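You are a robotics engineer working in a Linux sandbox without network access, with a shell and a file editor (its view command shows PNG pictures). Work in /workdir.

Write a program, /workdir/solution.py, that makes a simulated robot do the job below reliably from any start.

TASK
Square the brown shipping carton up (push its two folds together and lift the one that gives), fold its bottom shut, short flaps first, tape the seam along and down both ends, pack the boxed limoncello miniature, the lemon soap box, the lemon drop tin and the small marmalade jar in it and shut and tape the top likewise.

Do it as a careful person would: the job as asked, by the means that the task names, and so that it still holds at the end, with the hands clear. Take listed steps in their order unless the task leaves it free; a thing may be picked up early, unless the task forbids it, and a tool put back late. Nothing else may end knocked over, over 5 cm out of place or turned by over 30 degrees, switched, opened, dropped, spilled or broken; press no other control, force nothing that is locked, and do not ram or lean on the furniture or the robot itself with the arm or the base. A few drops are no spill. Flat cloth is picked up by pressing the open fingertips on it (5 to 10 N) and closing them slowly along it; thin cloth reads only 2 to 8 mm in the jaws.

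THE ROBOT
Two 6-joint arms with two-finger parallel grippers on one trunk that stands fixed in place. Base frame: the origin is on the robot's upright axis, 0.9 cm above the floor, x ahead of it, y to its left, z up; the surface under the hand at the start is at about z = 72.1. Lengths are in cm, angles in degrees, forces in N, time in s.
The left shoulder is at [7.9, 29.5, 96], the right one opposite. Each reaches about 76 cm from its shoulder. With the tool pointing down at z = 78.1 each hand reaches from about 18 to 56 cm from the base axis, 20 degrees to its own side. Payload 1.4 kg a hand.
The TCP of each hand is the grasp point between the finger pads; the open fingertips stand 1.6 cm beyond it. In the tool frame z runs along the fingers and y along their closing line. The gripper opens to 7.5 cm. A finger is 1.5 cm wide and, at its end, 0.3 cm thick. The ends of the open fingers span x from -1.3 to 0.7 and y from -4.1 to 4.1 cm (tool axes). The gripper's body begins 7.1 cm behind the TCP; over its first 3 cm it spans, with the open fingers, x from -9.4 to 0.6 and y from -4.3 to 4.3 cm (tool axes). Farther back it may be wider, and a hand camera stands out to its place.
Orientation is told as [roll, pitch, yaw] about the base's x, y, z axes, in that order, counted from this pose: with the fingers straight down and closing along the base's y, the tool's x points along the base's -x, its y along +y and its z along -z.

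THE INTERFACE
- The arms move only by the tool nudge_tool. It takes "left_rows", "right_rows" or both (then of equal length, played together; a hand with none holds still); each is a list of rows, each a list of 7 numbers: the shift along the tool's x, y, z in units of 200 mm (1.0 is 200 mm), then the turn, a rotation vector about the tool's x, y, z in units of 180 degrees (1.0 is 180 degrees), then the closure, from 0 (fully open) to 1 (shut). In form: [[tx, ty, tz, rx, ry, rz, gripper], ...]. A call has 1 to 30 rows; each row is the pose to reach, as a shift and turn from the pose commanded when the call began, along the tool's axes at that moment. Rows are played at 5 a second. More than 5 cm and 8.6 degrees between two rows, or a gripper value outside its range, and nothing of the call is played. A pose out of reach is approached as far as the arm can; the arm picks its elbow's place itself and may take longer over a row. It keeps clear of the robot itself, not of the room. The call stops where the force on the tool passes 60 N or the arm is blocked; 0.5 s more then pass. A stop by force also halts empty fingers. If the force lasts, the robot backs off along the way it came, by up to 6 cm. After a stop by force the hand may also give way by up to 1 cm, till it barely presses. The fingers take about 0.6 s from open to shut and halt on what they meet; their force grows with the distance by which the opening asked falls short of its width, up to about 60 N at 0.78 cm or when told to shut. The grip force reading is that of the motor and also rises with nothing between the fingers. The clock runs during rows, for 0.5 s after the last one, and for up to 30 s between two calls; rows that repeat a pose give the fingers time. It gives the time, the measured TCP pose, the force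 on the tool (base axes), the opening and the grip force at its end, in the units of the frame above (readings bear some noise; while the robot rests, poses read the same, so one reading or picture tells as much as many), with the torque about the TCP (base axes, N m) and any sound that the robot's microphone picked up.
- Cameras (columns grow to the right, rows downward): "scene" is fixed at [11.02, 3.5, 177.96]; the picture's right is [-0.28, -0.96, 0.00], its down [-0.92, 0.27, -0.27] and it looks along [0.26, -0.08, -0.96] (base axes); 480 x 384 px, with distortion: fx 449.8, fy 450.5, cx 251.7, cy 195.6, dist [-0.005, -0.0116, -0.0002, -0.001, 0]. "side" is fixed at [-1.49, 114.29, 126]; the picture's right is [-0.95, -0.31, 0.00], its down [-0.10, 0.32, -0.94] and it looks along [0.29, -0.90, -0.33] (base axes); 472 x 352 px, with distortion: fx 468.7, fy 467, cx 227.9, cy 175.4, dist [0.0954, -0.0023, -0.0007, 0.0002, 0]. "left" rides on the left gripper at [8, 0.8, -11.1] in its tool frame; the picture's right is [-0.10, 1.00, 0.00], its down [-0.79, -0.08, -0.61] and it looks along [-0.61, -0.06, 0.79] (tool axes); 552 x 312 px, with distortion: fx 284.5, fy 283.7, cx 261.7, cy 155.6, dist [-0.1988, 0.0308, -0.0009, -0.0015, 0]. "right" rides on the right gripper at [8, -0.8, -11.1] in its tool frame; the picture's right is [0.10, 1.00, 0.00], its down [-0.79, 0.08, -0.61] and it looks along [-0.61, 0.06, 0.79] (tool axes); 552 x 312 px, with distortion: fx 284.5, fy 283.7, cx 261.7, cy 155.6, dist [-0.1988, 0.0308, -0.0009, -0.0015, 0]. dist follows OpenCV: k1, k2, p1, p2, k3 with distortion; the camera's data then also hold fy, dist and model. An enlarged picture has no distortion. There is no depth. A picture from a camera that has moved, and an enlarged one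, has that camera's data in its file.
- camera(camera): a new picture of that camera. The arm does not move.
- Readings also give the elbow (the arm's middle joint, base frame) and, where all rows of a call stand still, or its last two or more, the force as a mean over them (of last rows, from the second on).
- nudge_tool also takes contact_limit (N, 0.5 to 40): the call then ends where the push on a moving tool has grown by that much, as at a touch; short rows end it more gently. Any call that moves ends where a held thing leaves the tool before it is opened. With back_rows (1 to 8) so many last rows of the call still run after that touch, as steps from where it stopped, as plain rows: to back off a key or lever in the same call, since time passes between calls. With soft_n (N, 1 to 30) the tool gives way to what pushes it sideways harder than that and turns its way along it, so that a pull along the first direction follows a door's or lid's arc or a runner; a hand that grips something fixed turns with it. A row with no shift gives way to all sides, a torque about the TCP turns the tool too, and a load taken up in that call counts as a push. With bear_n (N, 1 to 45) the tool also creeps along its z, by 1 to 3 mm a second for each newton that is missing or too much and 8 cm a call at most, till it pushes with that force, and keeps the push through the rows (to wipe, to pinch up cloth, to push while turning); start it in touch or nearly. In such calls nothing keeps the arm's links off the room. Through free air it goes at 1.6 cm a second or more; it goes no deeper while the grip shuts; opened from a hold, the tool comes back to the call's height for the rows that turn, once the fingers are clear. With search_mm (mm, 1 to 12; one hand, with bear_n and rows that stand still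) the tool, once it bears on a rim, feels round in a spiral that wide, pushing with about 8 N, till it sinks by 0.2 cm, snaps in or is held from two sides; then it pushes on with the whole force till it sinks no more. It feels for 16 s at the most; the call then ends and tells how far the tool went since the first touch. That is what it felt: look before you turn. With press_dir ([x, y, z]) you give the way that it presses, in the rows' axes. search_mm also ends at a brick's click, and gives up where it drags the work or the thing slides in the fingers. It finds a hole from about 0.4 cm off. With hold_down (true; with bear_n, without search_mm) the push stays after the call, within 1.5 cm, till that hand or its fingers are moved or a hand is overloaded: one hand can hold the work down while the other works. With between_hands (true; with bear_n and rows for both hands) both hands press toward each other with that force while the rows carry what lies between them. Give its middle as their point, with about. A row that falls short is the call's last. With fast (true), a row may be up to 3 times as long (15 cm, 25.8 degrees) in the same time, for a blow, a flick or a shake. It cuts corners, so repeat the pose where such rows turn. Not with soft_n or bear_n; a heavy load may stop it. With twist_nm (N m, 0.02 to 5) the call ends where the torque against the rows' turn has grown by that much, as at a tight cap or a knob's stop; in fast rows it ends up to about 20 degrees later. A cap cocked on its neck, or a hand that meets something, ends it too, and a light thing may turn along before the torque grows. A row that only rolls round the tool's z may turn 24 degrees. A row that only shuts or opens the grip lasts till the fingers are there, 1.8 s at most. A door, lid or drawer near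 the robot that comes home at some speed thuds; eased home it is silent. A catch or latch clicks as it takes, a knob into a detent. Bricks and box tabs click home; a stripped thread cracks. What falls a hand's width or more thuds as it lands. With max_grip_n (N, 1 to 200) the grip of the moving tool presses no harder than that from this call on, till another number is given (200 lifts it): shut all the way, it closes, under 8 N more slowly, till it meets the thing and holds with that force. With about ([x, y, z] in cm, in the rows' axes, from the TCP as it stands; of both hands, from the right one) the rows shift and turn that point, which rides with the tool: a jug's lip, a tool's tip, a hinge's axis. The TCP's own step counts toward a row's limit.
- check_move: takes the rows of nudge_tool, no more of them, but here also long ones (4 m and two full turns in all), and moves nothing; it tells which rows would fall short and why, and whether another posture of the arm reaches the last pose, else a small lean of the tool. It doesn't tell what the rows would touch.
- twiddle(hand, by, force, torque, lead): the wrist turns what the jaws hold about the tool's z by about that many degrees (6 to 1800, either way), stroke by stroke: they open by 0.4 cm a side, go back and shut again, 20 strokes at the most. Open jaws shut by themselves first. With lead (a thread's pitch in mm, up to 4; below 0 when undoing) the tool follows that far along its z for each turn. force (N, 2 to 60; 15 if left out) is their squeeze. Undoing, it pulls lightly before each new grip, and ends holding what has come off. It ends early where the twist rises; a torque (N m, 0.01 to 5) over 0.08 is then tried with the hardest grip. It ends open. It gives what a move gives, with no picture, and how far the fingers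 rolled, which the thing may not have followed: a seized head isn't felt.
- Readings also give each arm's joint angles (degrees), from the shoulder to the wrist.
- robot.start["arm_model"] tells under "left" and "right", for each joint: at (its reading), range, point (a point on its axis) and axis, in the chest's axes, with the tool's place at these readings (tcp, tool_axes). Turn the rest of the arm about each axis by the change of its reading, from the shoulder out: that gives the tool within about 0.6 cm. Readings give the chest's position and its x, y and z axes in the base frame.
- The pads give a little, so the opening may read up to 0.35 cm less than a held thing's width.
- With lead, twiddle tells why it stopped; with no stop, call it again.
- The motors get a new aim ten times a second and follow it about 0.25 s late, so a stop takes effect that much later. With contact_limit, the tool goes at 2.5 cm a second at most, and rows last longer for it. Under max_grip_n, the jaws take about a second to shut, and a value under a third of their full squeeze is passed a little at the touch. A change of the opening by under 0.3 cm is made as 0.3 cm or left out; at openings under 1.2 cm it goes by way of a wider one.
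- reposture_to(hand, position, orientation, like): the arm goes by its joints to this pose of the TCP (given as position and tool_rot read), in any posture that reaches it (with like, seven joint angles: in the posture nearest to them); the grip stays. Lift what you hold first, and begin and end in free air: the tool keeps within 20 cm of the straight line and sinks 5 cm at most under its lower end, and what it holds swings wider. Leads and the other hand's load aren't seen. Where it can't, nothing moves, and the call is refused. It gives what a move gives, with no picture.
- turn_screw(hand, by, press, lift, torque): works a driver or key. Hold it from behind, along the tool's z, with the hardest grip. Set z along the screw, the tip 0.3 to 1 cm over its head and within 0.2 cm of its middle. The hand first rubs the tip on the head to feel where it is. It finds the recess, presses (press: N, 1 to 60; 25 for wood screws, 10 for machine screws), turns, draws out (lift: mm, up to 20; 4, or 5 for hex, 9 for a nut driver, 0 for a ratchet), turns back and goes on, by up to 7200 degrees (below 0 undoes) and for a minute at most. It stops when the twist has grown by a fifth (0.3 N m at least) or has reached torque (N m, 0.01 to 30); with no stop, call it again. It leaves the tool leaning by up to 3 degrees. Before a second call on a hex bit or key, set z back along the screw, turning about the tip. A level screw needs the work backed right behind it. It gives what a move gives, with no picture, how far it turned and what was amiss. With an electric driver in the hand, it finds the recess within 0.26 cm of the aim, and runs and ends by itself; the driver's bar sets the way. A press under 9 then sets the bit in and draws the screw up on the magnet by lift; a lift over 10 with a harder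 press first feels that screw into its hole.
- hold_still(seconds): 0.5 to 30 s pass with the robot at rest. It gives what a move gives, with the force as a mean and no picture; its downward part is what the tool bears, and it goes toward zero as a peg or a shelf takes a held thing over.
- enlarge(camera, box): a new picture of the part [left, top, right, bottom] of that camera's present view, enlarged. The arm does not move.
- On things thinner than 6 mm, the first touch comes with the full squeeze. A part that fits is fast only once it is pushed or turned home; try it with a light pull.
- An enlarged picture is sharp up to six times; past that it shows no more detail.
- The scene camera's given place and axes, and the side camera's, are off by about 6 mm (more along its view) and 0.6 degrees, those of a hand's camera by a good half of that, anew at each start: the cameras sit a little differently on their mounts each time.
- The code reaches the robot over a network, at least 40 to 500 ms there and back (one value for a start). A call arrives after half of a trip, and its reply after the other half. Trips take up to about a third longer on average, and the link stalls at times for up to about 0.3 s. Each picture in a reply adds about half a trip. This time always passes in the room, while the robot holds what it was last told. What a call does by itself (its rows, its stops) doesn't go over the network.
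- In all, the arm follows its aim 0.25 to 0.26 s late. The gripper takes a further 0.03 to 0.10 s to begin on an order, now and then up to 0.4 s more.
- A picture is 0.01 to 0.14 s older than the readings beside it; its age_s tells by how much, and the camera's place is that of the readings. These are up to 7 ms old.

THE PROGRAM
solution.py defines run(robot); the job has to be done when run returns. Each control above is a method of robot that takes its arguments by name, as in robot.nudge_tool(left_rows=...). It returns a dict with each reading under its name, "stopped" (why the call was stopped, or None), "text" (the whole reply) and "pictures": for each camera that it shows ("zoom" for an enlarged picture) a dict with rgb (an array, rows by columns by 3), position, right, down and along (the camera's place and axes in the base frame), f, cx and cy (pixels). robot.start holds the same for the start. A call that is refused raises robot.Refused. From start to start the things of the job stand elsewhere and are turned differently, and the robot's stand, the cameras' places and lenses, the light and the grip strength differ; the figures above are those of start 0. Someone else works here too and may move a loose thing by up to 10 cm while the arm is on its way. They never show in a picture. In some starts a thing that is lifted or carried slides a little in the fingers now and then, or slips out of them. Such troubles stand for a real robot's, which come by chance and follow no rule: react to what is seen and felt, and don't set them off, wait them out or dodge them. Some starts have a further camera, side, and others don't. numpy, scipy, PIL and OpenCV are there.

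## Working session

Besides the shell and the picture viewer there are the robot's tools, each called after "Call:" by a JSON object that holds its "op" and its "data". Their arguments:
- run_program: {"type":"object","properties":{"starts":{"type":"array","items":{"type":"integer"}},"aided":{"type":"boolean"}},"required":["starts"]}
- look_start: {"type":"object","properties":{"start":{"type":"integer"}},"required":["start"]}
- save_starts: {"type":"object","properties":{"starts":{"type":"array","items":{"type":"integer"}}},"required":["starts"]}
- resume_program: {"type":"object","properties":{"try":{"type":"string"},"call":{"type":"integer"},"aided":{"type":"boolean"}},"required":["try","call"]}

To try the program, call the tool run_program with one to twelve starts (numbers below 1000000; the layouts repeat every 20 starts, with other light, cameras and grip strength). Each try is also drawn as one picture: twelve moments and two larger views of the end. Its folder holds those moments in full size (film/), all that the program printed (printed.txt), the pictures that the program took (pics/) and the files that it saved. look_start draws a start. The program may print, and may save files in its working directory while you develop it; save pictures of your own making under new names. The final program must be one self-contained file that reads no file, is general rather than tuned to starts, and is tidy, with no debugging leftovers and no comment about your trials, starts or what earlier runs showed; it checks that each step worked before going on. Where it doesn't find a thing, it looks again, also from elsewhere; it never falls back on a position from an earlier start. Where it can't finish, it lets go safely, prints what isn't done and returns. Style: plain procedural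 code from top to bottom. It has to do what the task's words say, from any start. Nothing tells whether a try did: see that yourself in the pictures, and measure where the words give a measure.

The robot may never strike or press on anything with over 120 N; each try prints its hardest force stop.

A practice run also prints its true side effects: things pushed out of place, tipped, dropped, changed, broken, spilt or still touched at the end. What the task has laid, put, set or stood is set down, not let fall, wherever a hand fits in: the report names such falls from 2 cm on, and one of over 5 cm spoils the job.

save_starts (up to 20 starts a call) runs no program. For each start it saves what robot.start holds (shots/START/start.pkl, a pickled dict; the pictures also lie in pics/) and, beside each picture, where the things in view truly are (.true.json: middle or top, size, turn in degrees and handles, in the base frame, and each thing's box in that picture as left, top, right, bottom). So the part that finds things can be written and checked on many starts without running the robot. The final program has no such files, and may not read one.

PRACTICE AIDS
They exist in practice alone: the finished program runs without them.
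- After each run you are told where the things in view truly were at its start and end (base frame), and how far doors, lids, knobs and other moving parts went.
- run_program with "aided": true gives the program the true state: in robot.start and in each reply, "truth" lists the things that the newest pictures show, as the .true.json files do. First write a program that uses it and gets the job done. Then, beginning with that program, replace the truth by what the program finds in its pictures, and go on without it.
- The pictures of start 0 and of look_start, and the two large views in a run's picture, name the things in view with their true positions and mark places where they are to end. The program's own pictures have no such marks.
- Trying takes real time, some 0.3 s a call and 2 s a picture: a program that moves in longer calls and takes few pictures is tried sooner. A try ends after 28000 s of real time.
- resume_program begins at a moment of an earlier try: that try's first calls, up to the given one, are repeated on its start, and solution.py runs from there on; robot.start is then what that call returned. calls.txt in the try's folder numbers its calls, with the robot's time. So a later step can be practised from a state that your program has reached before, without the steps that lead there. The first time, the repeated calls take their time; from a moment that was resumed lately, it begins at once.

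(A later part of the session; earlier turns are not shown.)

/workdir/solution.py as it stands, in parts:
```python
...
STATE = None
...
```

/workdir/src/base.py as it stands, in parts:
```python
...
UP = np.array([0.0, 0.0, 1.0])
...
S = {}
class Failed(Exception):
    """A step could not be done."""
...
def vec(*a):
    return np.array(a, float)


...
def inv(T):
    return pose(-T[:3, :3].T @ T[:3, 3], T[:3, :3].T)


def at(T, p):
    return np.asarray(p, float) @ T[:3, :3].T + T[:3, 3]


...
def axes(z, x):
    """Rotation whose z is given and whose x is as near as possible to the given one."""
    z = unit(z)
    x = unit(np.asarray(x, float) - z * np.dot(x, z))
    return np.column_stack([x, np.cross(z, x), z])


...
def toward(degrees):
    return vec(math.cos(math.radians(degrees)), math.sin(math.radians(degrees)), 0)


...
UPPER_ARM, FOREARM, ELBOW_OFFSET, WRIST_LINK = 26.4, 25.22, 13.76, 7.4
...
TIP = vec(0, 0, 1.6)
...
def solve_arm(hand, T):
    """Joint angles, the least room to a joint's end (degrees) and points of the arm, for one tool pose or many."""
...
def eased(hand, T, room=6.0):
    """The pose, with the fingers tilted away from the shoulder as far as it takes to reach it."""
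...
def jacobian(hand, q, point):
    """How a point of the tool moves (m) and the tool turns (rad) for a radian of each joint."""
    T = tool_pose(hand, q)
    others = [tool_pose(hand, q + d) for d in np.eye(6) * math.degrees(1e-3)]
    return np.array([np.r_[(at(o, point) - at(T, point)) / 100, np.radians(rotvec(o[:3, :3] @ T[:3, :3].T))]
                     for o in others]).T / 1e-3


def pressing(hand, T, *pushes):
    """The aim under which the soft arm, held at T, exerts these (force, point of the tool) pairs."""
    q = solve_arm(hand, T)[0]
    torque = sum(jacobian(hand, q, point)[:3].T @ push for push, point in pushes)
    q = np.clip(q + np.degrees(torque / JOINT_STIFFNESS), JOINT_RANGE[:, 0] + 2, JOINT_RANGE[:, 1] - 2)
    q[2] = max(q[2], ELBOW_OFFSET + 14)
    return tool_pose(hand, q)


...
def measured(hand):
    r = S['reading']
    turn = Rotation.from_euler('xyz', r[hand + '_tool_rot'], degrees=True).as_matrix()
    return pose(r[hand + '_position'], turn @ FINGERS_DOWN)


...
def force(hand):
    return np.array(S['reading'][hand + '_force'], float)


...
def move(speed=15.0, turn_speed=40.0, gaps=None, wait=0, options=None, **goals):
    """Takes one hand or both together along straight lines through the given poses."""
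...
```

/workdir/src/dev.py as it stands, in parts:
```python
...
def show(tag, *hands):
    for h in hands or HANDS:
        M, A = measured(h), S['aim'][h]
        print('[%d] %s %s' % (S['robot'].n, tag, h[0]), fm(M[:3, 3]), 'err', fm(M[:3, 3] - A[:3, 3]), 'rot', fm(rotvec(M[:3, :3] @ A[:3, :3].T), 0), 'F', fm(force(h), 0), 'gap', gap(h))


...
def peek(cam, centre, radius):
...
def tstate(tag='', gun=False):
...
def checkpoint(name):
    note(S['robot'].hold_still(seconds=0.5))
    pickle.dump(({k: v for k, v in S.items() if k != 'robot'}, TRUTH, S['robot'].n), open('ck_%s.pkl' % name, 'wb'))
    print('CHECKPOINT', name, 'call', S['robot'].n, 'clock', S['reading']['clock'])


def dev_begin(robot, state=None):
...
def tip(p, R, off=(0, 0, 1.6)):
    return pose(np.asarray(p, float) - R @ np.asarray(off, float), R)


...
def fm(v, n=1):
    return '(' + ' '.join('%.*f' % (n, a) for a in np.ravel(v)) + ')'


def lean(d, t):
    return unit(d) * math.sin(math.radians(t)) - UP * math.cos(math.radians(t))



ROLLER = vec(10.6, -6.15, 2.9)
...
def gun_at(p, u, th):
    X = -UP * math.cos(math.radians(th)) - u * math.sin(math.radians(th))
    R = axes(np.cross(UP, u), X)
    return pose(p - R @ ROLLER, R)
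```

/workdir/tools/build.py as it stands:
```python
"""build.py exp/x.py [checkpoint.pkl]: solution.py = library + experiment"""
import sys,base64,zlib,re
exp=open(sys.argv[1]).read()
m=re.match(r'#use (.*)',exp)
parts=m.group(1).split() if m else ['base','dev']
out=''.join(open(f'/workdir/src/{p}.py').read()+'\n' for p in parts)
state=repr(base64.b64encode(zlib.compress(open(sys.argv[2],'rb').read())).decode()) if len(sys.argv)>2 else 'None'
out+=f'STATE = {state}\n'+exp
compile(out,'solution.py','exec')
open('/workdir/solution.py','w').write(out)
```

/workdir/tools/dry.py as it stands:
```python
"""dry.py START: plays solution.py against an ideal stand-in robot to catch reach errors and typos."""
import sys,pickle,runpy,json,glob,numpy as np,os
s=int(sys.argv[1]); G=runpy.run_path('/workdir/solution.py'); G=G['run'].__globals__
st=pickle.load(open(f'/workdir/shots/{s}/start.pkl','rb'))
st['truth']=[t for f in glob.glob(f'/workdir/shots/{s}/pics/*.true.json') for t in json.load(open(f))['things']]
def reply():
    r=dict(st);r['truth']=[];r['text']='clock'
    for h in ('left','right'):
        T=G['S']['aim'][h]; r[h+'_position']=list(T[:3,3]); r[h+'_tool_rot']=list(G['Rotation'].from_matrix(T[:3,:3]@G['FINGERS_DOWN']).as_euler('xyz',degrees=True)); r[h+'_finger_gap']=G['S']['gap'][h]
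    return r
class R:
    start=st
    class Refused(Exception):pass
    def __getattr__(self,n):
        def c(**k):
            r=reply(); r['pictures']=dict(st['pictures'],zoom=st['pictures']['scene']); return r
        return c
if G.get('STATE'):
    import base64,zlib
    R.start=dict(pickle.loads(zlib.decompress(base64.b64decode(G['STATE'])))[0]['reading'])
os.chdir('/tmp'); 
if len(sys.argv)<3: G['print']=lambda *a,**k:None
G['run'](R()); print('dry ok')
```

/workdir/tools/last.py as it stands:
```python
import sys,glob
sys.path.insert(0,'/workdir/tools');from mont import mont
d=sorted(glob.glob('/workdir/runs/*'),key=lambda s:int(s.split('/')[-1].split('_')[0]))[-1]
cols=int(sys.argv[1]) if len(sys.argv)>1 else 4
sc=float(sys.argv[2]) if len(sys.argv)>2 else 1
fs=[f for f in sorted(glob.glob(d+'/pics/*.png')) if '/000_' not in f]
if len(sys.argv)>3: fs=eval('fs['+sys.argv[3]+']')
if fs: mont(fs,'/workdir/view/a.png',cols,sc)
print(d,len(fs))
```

Call:
{"op": "run_program", "data": {"starts": [15], "aided": true}}

```text
start 15: the program ran to its end; ended at 27 s after 14 calls; force stops 0; side effects: order gun is still touched; picture: runs/015_start15/film.png
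truly, at the start (base frame, cm): brown shipping carton middle [49.6, -11.7, 72.2], turned -96.0 degrees; boxed limoncello miniature middle [62.2, 21.3, 74.7], turned 172.0 degrees; brown shipping carton inside top [45.1, -11.2, 79.9], turned -96.0 degrees; lemon soap box middle [63.9, 29.9, 74.3], turned 172.0 degrees; lemon drop tin middle [64.5, 9.8, 74.2], turned 169.0 degrees; small marmalade jar middle [55.7, 11.5, 74.8], turned 169.0 degrees; brown shipping carton front bottom flap middle [40.7, -10.8, 72.2], turned to 0.0 degrees (shut 90.0, open 0.0); brown shipping carton back bottom flap middle [39.2, -25.7, 73.1], turned to 0.0 degrees (shut 90.0, open 0.0); brown shipping carton left bottom flap middle [41.5, -7.3, 72.8], turned to 0.0 degrees (shut 90.0, open 0.0); brown shipping carton back wall middle [48.0, -26.6, 73.1], turned to 178.0 degrees (shut 90.0, open 0.0); brown shipping carton left wall middle [49.9, -8.2, 72.8], turned to 2.0 degrees (shut 90.0, open 0.0); terracotta tile middle [45.8, 64.3, 72.5], turned -88.0 degrees; brown shipping carton front top flap middle [58.4, -12.6, 72.2], turned to 0.0 degrees (shut 90.0, open 0.0); brown shipping carton left top flap middle [58.4, -9.1, 72.8], turned to 0.0 degrees (shut 90.0, open 0.0); brown shipping carton back top flap middle [56.9, -27.5, 73.1], turned to 0.0 degrees (shut 90.0, open 0.0); folded blue t-shirt middle [65.2, 64.1, 77.2], turned -87.0 degrees
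truly, at the end (base frame, cm): brown shipping carton middle [49.6, -11.7, 72.2], turned -96.0 degrees; boxed limoncello miniature middle [62.2, 21.3, 74.7], turned 172.0 degrees; brown shipping carton inside top [45.1, -11.2, 79.9], turned -96.0 degrees; lemon soap box middle [63.9, 29.9, 74.3], turned 172.0 degrees; lemon drop tin middle [64.5, 9.8, 74.2], turned 169.0 degrees; small marmalade jar middle [55.7, 11.5, 74.8], turned 169.0 degrees; blue tape gun middle [56.8, -27.5, 92.1], turned -23.0 degrees; brown shipping carton back top flap middle [56.9, -27.5, 73.1], turned to 0.0 degrees (shut 90.0, open 0.0); brown shipping carton back wall middle [48.0, -26.6, 73.1], turned to 178.0 degrees (shut 90.0, open 0.0); terracotta tile middle [45.8, 64.3, 72.5], turned -88.0 degrees; brown shipping carton back bottom flap middle [39.2, -25.7, 73.1], turned to 0.0 degrees (shut 90.0, open 0.0); brown shipping carton front top flap middle [58.4, -12.6, 72.2], turned to 0.0 degrees (shut 90.0, open 0.0); brown shipping carton left top flap middle [58.4, -9.1, 72.8], turned to 0.0 degrees (shut 90.0, open 0.0); brown shipping carton left wall middle [49.9, -8.2, 72.8], turned to 2.0 degrees (shut 90.0, open 0.0); brown shipping carton front bottom flap middle [40.7, -10.8, 72.2], turned to 0.0 degrees (shut 90.0, open 0.0); brown shipping carton left bottom flap middle [41.5, -7.3, 72.8], turned to 0.0 degrees (shut 90.0, open 0.0)
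truly, parts that move: brown shipping carton front bottom flap turns from 90 (shut) to 0 (open) degrees: 0 at the start, 0 to 0 on the way, 0 at the end; brown shipping carton back bottom flap turns from 90 (shut) to 0 (open) degrees: 0 at the start, 0 to 0 on the way, 0 at the end; brown shipping carton left bottom flap turns from 90 (shut) to 0 (open) degrees: 0 at the start, 0 to 0 on the way, 0 at the end; brown shipping carton back wall turns from 90 (shut) to 0 (open) degrees: 178 at the start, 178 to 178 on the way, 178 at the end; brown shipping carton left wall turns from 90 (shut) to 0 (open) degrees: 2 at the start, 2 to 2 on the way, 2 at the end; brown shipping carton front top flap turns from 90 (shut) to 0 (open) degrees: 0 at the start, 0 to 0 on the way, 0 at the end; brown shipping carton left top flap turns from 90 (shut) to 0 (open) degrees: 0 at the start, 0 to 0 on the way, 0 at the end; brown shipping carton back top flap turns from 90 (shut) to 0 (open) degrees: 0 at the start, 0 to 0 on the way, 0 at the end
{'name': 'blue tape gun', 'centre': [56.7, -51.5, 74.9], 'size': [30.7, 12.5, 5.8], 'yaw': -7.0, 'tilt': 0, 'foot_top_z': [72.0, 77.8], 'handles': [[47.2, -52.1, 74.9]], 'call': 2}
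[5] at r (51.1 -52.6 74.3) err (0.0 0.0 0.3) rot (-0 0 -0) F (0 0 0) gap 7.5
[7] grip r (51.1 -52.6 74.2) err (0.0 0.1 0.2) rot (-0 0 -0) F (1 -0 1) gap 2.18
[8] lift r (48.8 -51.7 83.0) err (-2.3 1.0 -3.0) rot (2 6 -0) F (1 1 -5) gap 2.18
[9]  truth: carton (49.6 -11.7 72.2) yaw -96 tilt 0; blue tape gun (54.4 -50.7 83.0) yaw -8 tilt 6; riw=2
[11] up r (54.1 -25.9 96.8) err (-0.5 -0.4 -3.0) rot (-3 6 -1) F (3 -2 -3) gap 2.18
[12]  truth: carton (49.6 -11.7 72.2) yaw -96 tilt 0; lew=2; blue tape gun (56.8 -27.5 92.1) yaw -23 tilt 87
expected centre [ 57.01 -27.65  92.12]
CHECKPOINT gun call 14 clock 26.6
```

```bash
cd /workdir; python3 tools/last.py 3
```

```text
/workdir/runs/015_start15 7
```

View /workdir/view/a.png

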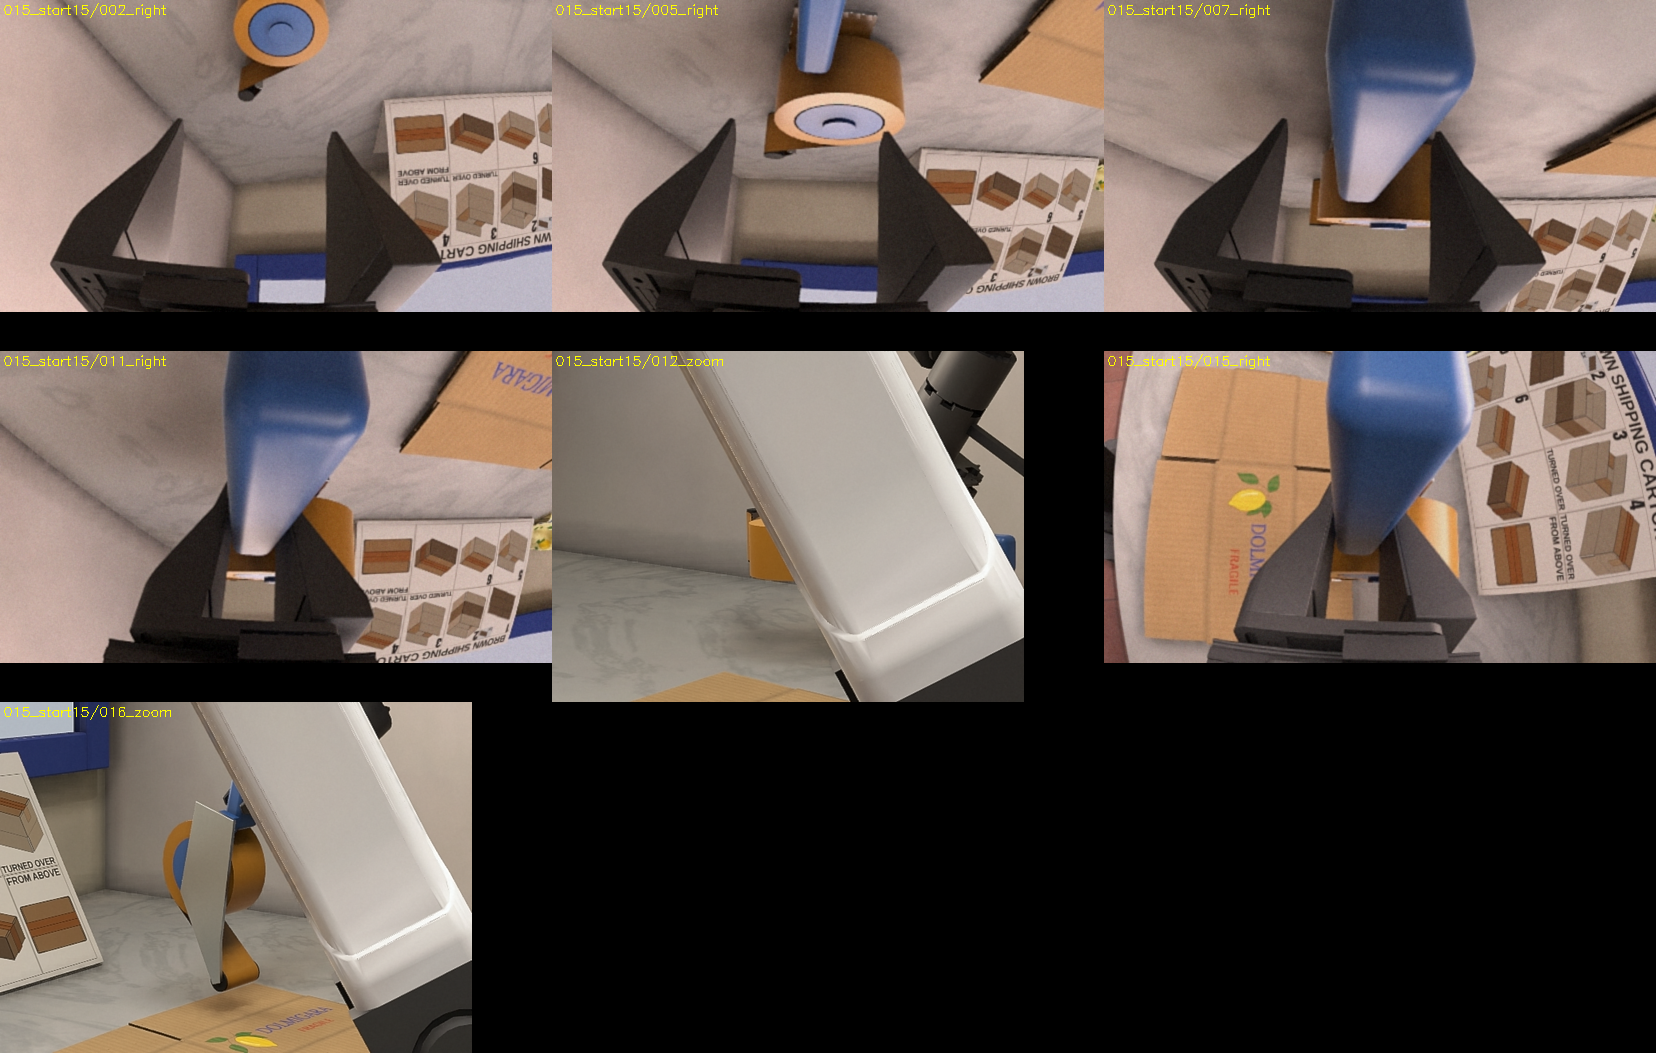

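```bash
cd /workdir; python3 - <<'E'
exec(open('src/base.py').read());exec(open('src/dev.py').read())
log=pickle.load(open('runs/015_start15/log.pkl','rb'));s,_,_=pickle.load(open('runs/015_start15/ck_gun.pkl','rb'))
com=at(inv(s['H']),(-1,-0.5,2.5))
for n,r,aim in log+[(99,s['reading'],s['aim'])]:
    q=np.array(r['right_joint angles']);q=np.delete(q,2);qa=solve_arm('right',aim['right'])[0]
    print(n,q,q-qa,jacobian('right',q,com)[:3].T@vec(0,0,-1),r['right_force'],r['right_torque'])
E
cat > exp/g2.py <<'E'
def run(robot):
    robot=dev_begin(robot,STATE)
    H=S['H']; u=toward(174); com=at(inv(H),(-1,-0.5,2.5))
    RL=axes(lean(vec(0.6,-1,0),30),vec(-0.2,1,0))
    move(left=[eased('left',tip((48,-6,z),RL)) for z in (85,70)],gaps={'left':7.5},wait=2); show('hold','left')
    def A(s,z,th,w=4): return pressing('right',gun_at(vec(57,-27,73.3+1.2+z)+u*s,u,th)@H,(UP*w,com))
    def rep(t):
        print(t,'roller',fm(at(measured('right')@inv(H),ROLLER)),'F',fm(force('right')))
    move(right=A(0,3,0),wait=3); rep('above'); robot.camera(camera='left')
    move(right=A(0,0,0,2),speed=3,wait=3); rep('on')
    move(right=A(0,0,0,-1),speed=3,wait=3); rep('pressed'); robot.camera(camera='left')
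    for s in (2,4,8,12):
        move(right=A(s,0,0,-1),speed=3,wait=3); rep(s)
    robot.camera(camera='left'); peek('scene',vec(50,-27,75),18); tstate(gun=True)
    checkpoint('laid')
    move(right=A(16,3,0),speed=3,wait=3); rep('lift');robot.camera(camera='left')
    move(right=A(17,3,-20),speed=3,wait=3); rep('tilt');robot.camera(camera='left')
    move(right=A(18,3,-40),speed=3,wait=3); rep('tilt');robot.camera(camera='left')
    move(right=A(20,3,-55),speed=3,wait=3); rep('tilt');robot.camera(camera='left')
    peek('scene',vec(50,-27,75),18); tstate(gun=True)
E
python3 tools/build.py exp/g2.py runs/015_start15/ck_gun.pkl && python3 tools/dry.py 15
```

```text
1 [-23.3  45.6  40.7  71.6  90.2  -3.6] [-0.12 -1.3   2.06 -0.86  0.08 -0.4 ] [ 0.    0.56  0.37  0.13  0.02 -0.01] [-3.8, 1.3, -1.5] [-0.01, -0.04, -0.02]
3 [-29.   39.   92.2  15.8  77.9 -18.4] [ 0.21 -0.36 -0.74  1.05  0.42  0.09] [ 0.    0.55  0.39  0.16  0.06 -0.01] [-0.3, -0.1, 2.0] [-0.03, 0.05, -0.02]
5 [-29.   49.   96.1   1.8  77.9 -18.4] [ 0.21 -0.49  0.12  0.23  0.42  0.09] [ 0.    0.55  0.35  0.16  0.06 -0.01] [0.5, 0.4, 0.3] [0.05, 0.01, -0.01]
7 [-29.   49.1  96.2   1.6  77.8 -18.4] [ 0.21 -0.39  0.22  0.03  0.32  0.09] [ 0.    0.55  0.35  0.16  0.06 -0.01] [1.3, -0.4, 1.1] [-0.07, 0.24, 0.04]
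8 [-29.1  37.5  91.1  24.8  78.8 -18.6] [ 0.11  1.88  1.82  2.65  1.32 -0.11] [ 0.    0.53  0.37  0.14  0.06 -0.01] [1.2, 1.0, -5.0] [-0.06, 0.31, -0.03]
99 [-14.2  40.5  75.2  54.8  37.9  83. ] [-0.05  1.84  0.79  2.06  4.12  0.03] [0.   0.48 0.31 0.06 0.15 0.02] [2.9, -1.7, -3.6] [0.03, 0.19, 0.04]
dry ok
```

Call:
{"op": "resume_program", "data": {"try": "015_start15", "call": 14, "aided": true}}

```text
start 15: the program ran to its end; ended at 78 s after 22 calls; force stops 0; side effects: order carton left bottom is still touched; order gun is still touched; picture: runs/016_start15/film.png
truly, at the start (base frame, cm): brown shipping carton middle [49.6, -11.7, 72.2], turned -96.0 degrees; boxed limoncello miniature middle [62.2, 21.3, 74.7], turned 172.0 degrees; brown shipping carton inside top [45.1, -11.2, 79.9], turned -96.0 degrees; lemon soap box middle [63.9, 29.9, 74.3], turned 172.0 degrees; lemon drop tin middle [64.5, 9.8, 74.2], turned 169.0 degrees; small marmalade jar middle [55.7, 11.5, 74.8], turned 169.0 degrees; brown shipping carton front bottom flap middle [40.7, -10.8, 72.2], turned to 0.0 degrees (shut 90.0, open 0.0); brown shipping carton back bottom flap middle [39.2, -25.7, 73.1], turned to 0.0 degrees (shut 90.0, open 0.0); brown shipping carton left bottom flap middle [41.5, -7.3, 72.8], turned to 0.0 degrees (shut 90.0, open 0.0); brown shipping carton back wall middle [48.0, -26.6, 73.1], turned to 178.0 degrees (shut 90.0, open 0.0); brown shipping carton left wall middle [49.9, -8.2, 72.8], turned to 2.0 degrees (shut 90.0, open 0.0); terracotta tile middle [45.8, 64.3, 72.5], turned -88.0 degrees; brown shipping carton front top flap middle [58.4, -12.6, 72.2], turned to 0.0 degrees (shut 90.0, open 0.0); brown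 shipping carton left top flap middle [58.4, -9.1, 72.8], turned to 0.0 degrees (shut 90.0, open 0.0); brown shipping carton back top flap middle [56.9, -27.5, 73.1], turned to 0.0 degrees (shut 90.0, open 0.0); folded blue t-shirt middle [65.2, 64.1, 77.2], turned -87.0 degrees
truly, at the end (base frame, cm): brown shipping carton middle [52.0, -14.3, 72.2], turned -97.0 degrees; boxed limoncello miniature middle [62.2, 21.3, 74.7], turned 172.0 degrees; brown shipping carton inside top [47.6, -13.8, 79.9], turned -97.0 degrees; lemon soap box middle [63.9, 29.9, 74.3], turned 172.0 degrees; lemon drop tin middle [64.5, 9.8, 74.2], turned 169.0 degrees; small marmalade jar middle [55.7, 11.5, 74.8], turned 169.0 degrees; brown shipping carton left wall middle [52.4, -10.8, 72.8], turned to 2.0 degrees (shut 90.0, open 0.0); blue tape gun middle [57.2, -24.1, 82.4], turned 140.0 degrees; brown shipping carton left bottom flap middle [44.0, -9.8, 72.8], turned to 0.2 degrees (shut 90.0, open 0.0); brown shipping carton front bottom flap middle [43.2, -13.2, 72.2], turned to 0.0 degrees (shut 90.0, open 0.0); brown shipping carton left top flap middle [60.9, -11.9, 72.8], turned to 0.0 degrees (shut 90.0, open 0.0); brown shipping carton front top flap middle [60.8, -15.4, 72.2], turned to 0.0 degrees (shut 90.0, open 0.0); brown shipping carton back top flap middle [59.0, -30.3, 73.1], turned to 0.5 degrees (shut 90.0, open 0.0); brown shipping carton back wall middle [50.2, -29.2, 73.1], turned to 178.0 degrees (shut 90.0, open 0.0); brown shipping carton back bottom flap middle [41.4, -28.1, 73.1], turned to 0.5 degrees (shut 90.0, open 0.0); order board middle [61.8, 19.3, 72.4], turned 169.0 degrees
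truly, parts that move: brown shipping carton front bottom flap turns from 90 (shut) to 0 (open) degrees: 0 at the start, 0 to 0 on the way, 0 at the end; brown shipping carton back bottom flap turns from 90 (shut) to 0 (open) degrees: 0 at the start, 0 to 0.5 on the way, 0.5 at the end; brown shipping carton left bottom flap turns from 90 (shut) to 0 (open) degrees: 0 at the start, 0 to 0.3 on the way, 0.2 at the end; brown shipping carton back wall turns from 90 (shut) to 0 (open) degrees: 178 at the start, 178 to 178 on the way, 178 at the end; brown shipping carton left wall turns from 90 (shut) to 0 (open) degrees: 2 at the start, 2 to 2 on the way, 2 at the end; brown shipping carton front top flap turns from 90 (shut) to 0 (open) degrees: 0 at the start, 0 to 0 on the way, 0 at the end; brown shipping carton left top flap turns from 90 (shut) to 0 (open) degrees: 0 at the start, 0 to 0 on the way, 0 at the end; brown shipping carton back top flap turns from 90 (shut) to 0 (open) degrees: 0 at the start, 0 to 0.5 on the way, 0.5 at the end
[15] hold l (50.0 -7.5 76.3) err (2.4 -2.2 5.0) rot (-6 -5 -0) F (-2 2 12) gap 7.5
above roller (56.4 -25.0 74.2) F (-1.0 -0.6 3.7)
on roller (56.0 -23.1 74.1) F (0.6 -0.6 8.9)
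pressed roller (55.9 -23.1 74.0) F (-0.5 -0.3 11.0)
2 roller (55.9 -23.2 74.0) F (0.7 -0.8 10.7)
4 roller (54.9 -26.1 74.2) F (0.7 -0.2 2.2)
8 roller (48.2 -25.9 74.3) F (-0.8 0.8 1.1)
12 roller (44.2 -25.5 74.3) F (3.2 -0.5 1.3)
[26]  truth: carton (52.0 -14.3 72.2) yaw -97 tilt 0; blue tape gun (49.9 -25.8 88.5) yaw 167 tilt 90; lew=2
CHECKPOINT laid call 27 clock 56.2
lift roller (41.0 -25.4 77.2) F (2.0 -0.6 -4.0)
tilt roller (47.8 -27.1 74.5) F (-3.0 0.0 -2.1)
tilt roller (47.9 -20.4 72.6) F (-1.1 2.4 14.6)
tilt roller (48.0 -18.1 71.4) F (-0.5 2.9 22.7)
[36]  truth: carton (52.0 -14.3 72.2) yaw -97 tilt 0; blue tape gun (57.2 -24.1 82.4) yaw 140 tilt 103; lew=2
```

```bash
cd /workdir; python3 tools/last.py 3
```

```text
/workdir/runs/016_start15 9
```

View /workdir/view/a.png

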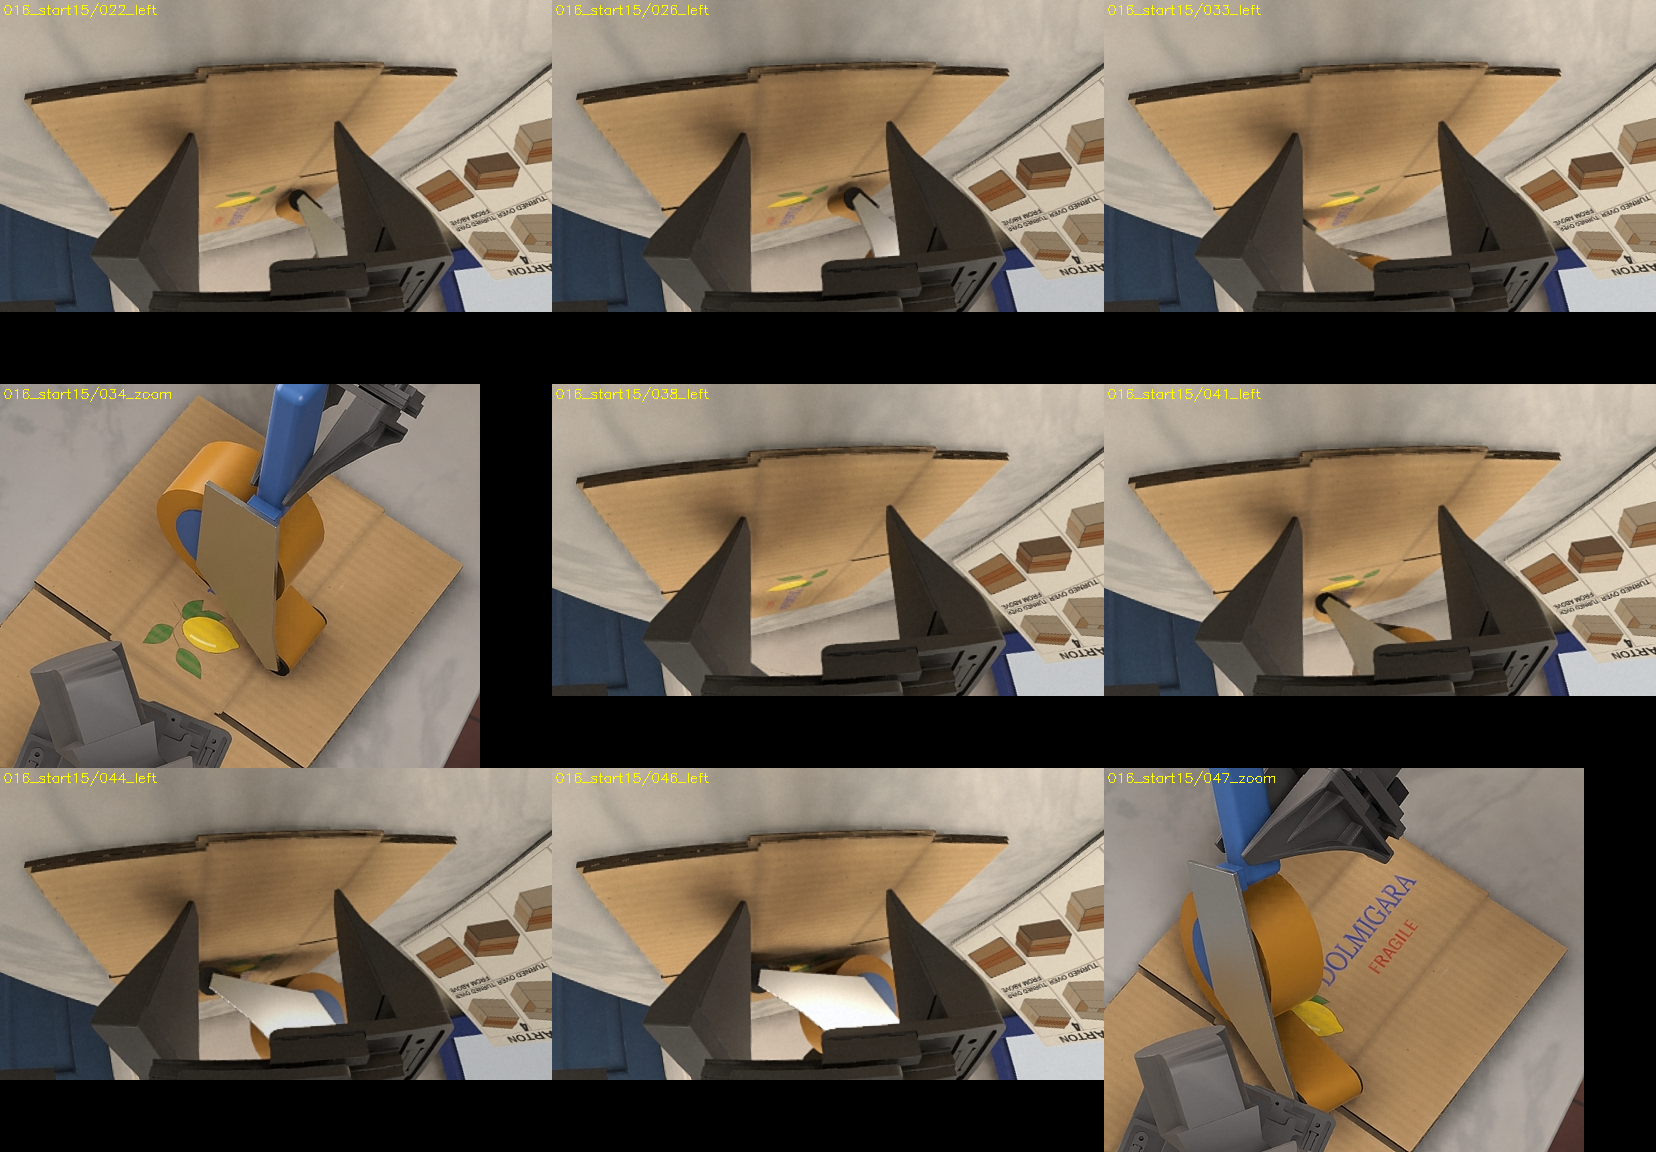

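```bash
cd /workdir; python3 - <<'E'
s=open('src/base.py').read()
s=s.replace("""    q = solve_arm(hand, T)[0]
    torque""","""    q, room, _ = solve_arm(hand, T)
    if room < 1:
        raise Failed('the %s hand cannot reach %s %s' % (hand, np.round(T[:3, 3]), np.round(q)))
    torque""").replace("    q[2] = max(q[2], ELBOW_OFFSET + 14)\n","")
open('src/base.py','w').write(s)
E
cat > exp/g2.py <<'E'
def run(robot):
    robot=dev_begin(robot,STATE)
    H=S['H']; u=toward(160); com=at(inv(H),(-1,-0.5,2.5))
    RL=axes(lean(vec(0.6,-1,0),30),vec(-0.2,1,0))
    L=lambda z: eased('left',tip((47,-5,z),RL))
    move(left=[L(85),L(74.5),pressing('left',L(74.5),(-8*UP,TIP))],gaps={'left':7.5},wait=2); show('hold','left')
    def A(s,z,th,w=4.7): return pressing('right',gun_at(vec(52,-30,73.1+1.2+z)+u*s,u,th)@H,(UP*4.7,com),(UP*(w-4.7),at(inv(H),ROLLER)))
    def rep(t):
        G=measured('right')@inv(H)
        print(t,'roller',fm(at(G,ROLLER)),'axis',fm(G[:3,2],2),'F',fm(force('right')))
    move(right=A(0,3,45),wait=3); rep('above')
    move(right=A(0,0,45,2),speed=3,wait=3); rep('on')
    move(right=A(0,0,45,-6),speed=3,wait=8); rep('pressed'); robot.camera(camera='left')
    for s in (3,6,10):
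        move(right=A(s,0,45,-6),speed=3,wait=3); rep(s)
    move(right=A(11,4,45),speed=3,wait=3); rep('lift');robot.camera(camera='left'); peek('scene',vec(50,-27,75),18)
    u=toward(130)
    def A(s,z,th,w=4.7): return pressing('right',gun_at(vec(43,-34,73.1+1.2+z)+u*s,u,th)@H,(UP*4.7,com),(UP*(w-4.7),at(inv(H),ROLLER)))
    for th in (0,-10,-20,-30,-40):
        for az in (100,130,160,190): print(th,az,fm(solve_arm('right',gun_at(vec(43,-33,74.3),toward(az),th)@H)[1]),end='; ')
E
python3 tools/build.py exp/g2.py runs/015_start15/ck_gun.pkl && python3 tools/dry.py 15 v
```

```text
[15] hold l (43.5 -1.7 72.0) err (0.0 0.0 0.0) rot (0 0 0) F (0 -0 -1) gap 7.5
above roller (55.0 -29.7 81.5) axis (-0.30 -0.95 -0.03) F (0.4 -0.5 0.2)
on roller (52.9 -29.7 75.6) axis (-0.33 -0.94 -0.02) F (0.4 -0.5 0.2)
pressed roller (45.3 -29.2 68.4) axis (-0.40 -0.92 0.04) F (0.4 -0.5 0.2)
3 roller (42.6 -28.3 68.6) axis (-0.40 -0.92 0.04) F (0.4 -0.5 0.2)
6 roller (39.8 -27.3 68.8) axis (-0.40 -0.92 0.04) F (0.4 -0.5 0.2)
10 roller (36.1 -25.9 69.0) axis (-0.40 -0.92 0.04) F (0.4 -0.5 0.2)
lift roller (44.6 -25.9 82.2) axis (-0.30 -0.95 -0.03) F (0.4 -0.5 0.2)
0 100 (-42.5); 0 130 (-5.4); 0 160 (23.7); 0 190 (-21.6); -10 100 (-43.2); -10 130 (-3.6); -10 160 (8.3); -10 190 (-38.4); -20 100 (-43.6); -20 130 (-1.3); -20 160 (-11.5); -20 190 (-40.3); -30 100 (-43.5); -30 130 (1.6); -30 160 (-30.1); -30 190 (-57.2); -40 100 (-42.9); -40 130 (4.9); -40 160 (-41.3); -40 190 (-77.4); dry ok
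```

Call:
{"op": "resume_program", "data": {"try": "015_start15", "call": 14}}

```text
start 15: the program ran to its end; ended at 58 s after 11 calls; force stops 0; side effects: order carton left bottom is still touched; order gun is still touched; picture: runs/017_start15/film.png
truly, at the start (base frame, cm): brown shipping carton middle [49.6, -11.7, 72.2], turned -96.0 degrees; boxed limoncello miniature middle [62.2, 21.3, 74.7], turned 172.0 degrees; brown shipping carton inside top [45.1, -11.2, 79.9], turned -96.0 degrees; lemon soap box middle [63.9, 29.9, 74.3], turned 172.0 degrees; lemon drop tin middle [64.5, 9.8, 74.2], turned 169.0 degrees; small marmalade jar middle [55.7, 11.5, 74.8], turned 169.0 degrees; brown shipping carton front bottom flap middle [40.7, -10.8, 72.2], turned to 0.0 degrees (shut 90.0, open 0.0); brown shipping carton back bottom flap middle [39.2, -25.7, 73.1], turned to 0.0 degrees (shut 90.0, open 0.0); brown shipping carton left bottom flap middle [41.5, -7.3, 72.8], turned to 0.0 degrees (shut 90.0, open 0.0); brown shipping carton back wall middle [48.0, -26.6, 73.1], turned to 178.0 degrees (shut 90.0, open 0.0); brown shipping carton left wall middle [49.9, -8.2, 72.8], turned to 2.0 degrees (shut 90.0, open 0.0); terracotta tile middle [45.8, 64.3, 72.5], turned -88.0 degrees; brown shipping carton front top flap middle [58.4, -12.6, 72.2], turned to 0.0 degrees (shut 90.0, open 0.0); brown shipping carton left top flap middle [58.4, -9.1, 72.8], turned to 0.0 degrees (shut 90.0, open 0.0); brown shipping carton back top flap middle [56.9, -27.5, 73.1], turned to 0.0 degrees (shut 90.0, open 0.0); folded blue t-shirt middle [65.2, 64.1, 77.2], turned -87.0 degrees
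truly, at the end (base frame, cm): brown shipping carton middle [49.6, -11.7, 72.2], turned -96.0 degrees; boxed limoncello miniature middle [62.2, 21.3, 74.7], turned 172.0 degrees; brown shipping carton inside top [45.1, -11.2, 79.9], turned -96.0 degrees; lemon soap box middle [63.9, 29.9, 74.3], turned 172.0 degrees; lemon drop tin middle [64.5, 9.8, 74.2], turned 169.0 degrees; small marmalade jar middle [55.7, 11.5, 74.8], turned 169.0 degrees; brown shipping carton left wall middle [49.9, -8.2, 72.8], turned to 2.0 degrees (shut 90.0, open 0.0); brown shipping carton left bottom flap middle [41.5, -7.3, 72.8], turned to 0.3 degrees (shut 90.0, open 0.0); blue tape gun middle [35.5, -23.7, 92.6], turned -19.0 degrees; brown shipping carton front bottom flap middle [40.7, -10.8, 72.2], turned to -0.0 degrees (shut 90.0, open 0.0); brown shipping carton left top flap middle [58.4, -9.0, 72.8], turned to 0.0 degrees (shut 90.0, open 0.0); brown shipping carton front top flap middle [58.4, -12.6, 72.2], turned to 0.0 degrees (shut 90.0, open 0.0); brown shipping carton back bottom flap middle [39.2, -25.7, 73.1], turned to 0.5 degrees (shut 90.0, open 0.0); brown shipping carton back wall middle [48.0, -26.6, 73.1], turned to 178.0 degrees (shut 90.0, open 0.0); order board middle [61.8, 19.3, 72.4], turned 169.0 degrees; brown shipping carton back top flap middle [56.9, -27.5, 73.1], turned to 0.0 degrees (shut 90.0, open 0.0)
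truly, parts that move: brown shipping carton front bottom flap turns from 90 (shut) to 0 (open) degrees: 0 at the start, 0 to 0 on the way, -0 at the end; brown shipping carton back bottom flap turns from 90 (shut) to 0 (open) degrees: 0 at the start, 0 to 0.5 on the way, 0.5 at the end; brown shipping carton left bottom flap turns from 90 (shut) to 0 (open) degrees: 0 at the start, 0 to 0.4 on the way, 0.3 at the end; brown shipping carton back wall turns from 90 (shut) to 0 (open) degrees: 178 at the start, 178 to 178 on the way, 178 at the end; brown shipping carton left wall turns from 90 (shut) to 0 (open) degrees: 2 at the start, 2 to 2 on the way, 2 at the end; brown shipping carton front top flap turns from 90 (shut) to 0 (open) degrees: 0 at the start, 0 to 0 on the way, 0 at the end; brown shipping carton left top flap turns from 90 (shut) to 0 (open) degrees: 0 at the start, 0 to 0 on the way, 0 at the end; brown shipping carton back top flap turns from 90 (shut) to 0 (open) degrees: 0 at the start, 0 to 0 on the way, 0 at the end
[15] hold l (46.3 -3.9 75.8) err (2.8 -2.2 3.8) rot (-5 -6 0) F (1 0 9) gap 7.48
above roller (52.5 -30.2 77.5) axis (-0.34 -0.94 0.01) F (2.2 -1.0 -4.4)
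on roller (51.5 -30.0 73.8) axis (-0.35 -0.94 0.00) F (-0.6 -0.6 -2.4)
pressed roller (51.1 -30.1 73.4) axis (-0.35 -0.94 0.01) F (-1.5 1.1 5.3)
3 roller (48.6 -29.3 73.4) axis (-0.35 -0.94 0.02) F (1.2 -0.4 3.7)
6 roller (45.9 -28.3 73.4) axis (-0.36 -0.93 0.01) F (0.7 -2.0 3.9)
10 roller (42.2 -27.0 73.4) axis (-0.36 -0.93 0.01) F (1.4 0.1 3.6)
lift roller (41.9 -26.3 78.5) axis (-0.34 -0.94 -0.00) F (0.9 0.2 -5.7)
0 100 (-42.5); 0 130 (-5.4); 0 160 (23.7); 0 190 (-21.6); -10 100 (-43.2); -10 130 (-3.6); -10 160 (8.3); -10 190 (-38.4); -20 100 (-43.6); -20 130 (-1.3); -20 160 (-11.5); -20 190 (-40.3); -30 100 (-43.5); -30 130 (1.6); -30 160 (-30.1); -30 190 (-57.2); -40 100 (-42.9); -40 130 (4.9); -40 160 (-41.3); -40 190 (-77.4);
```

```bash
cd /workdir; python3 tools/last.py 3
```

```text
/workdir/runs/017_start15 3
```

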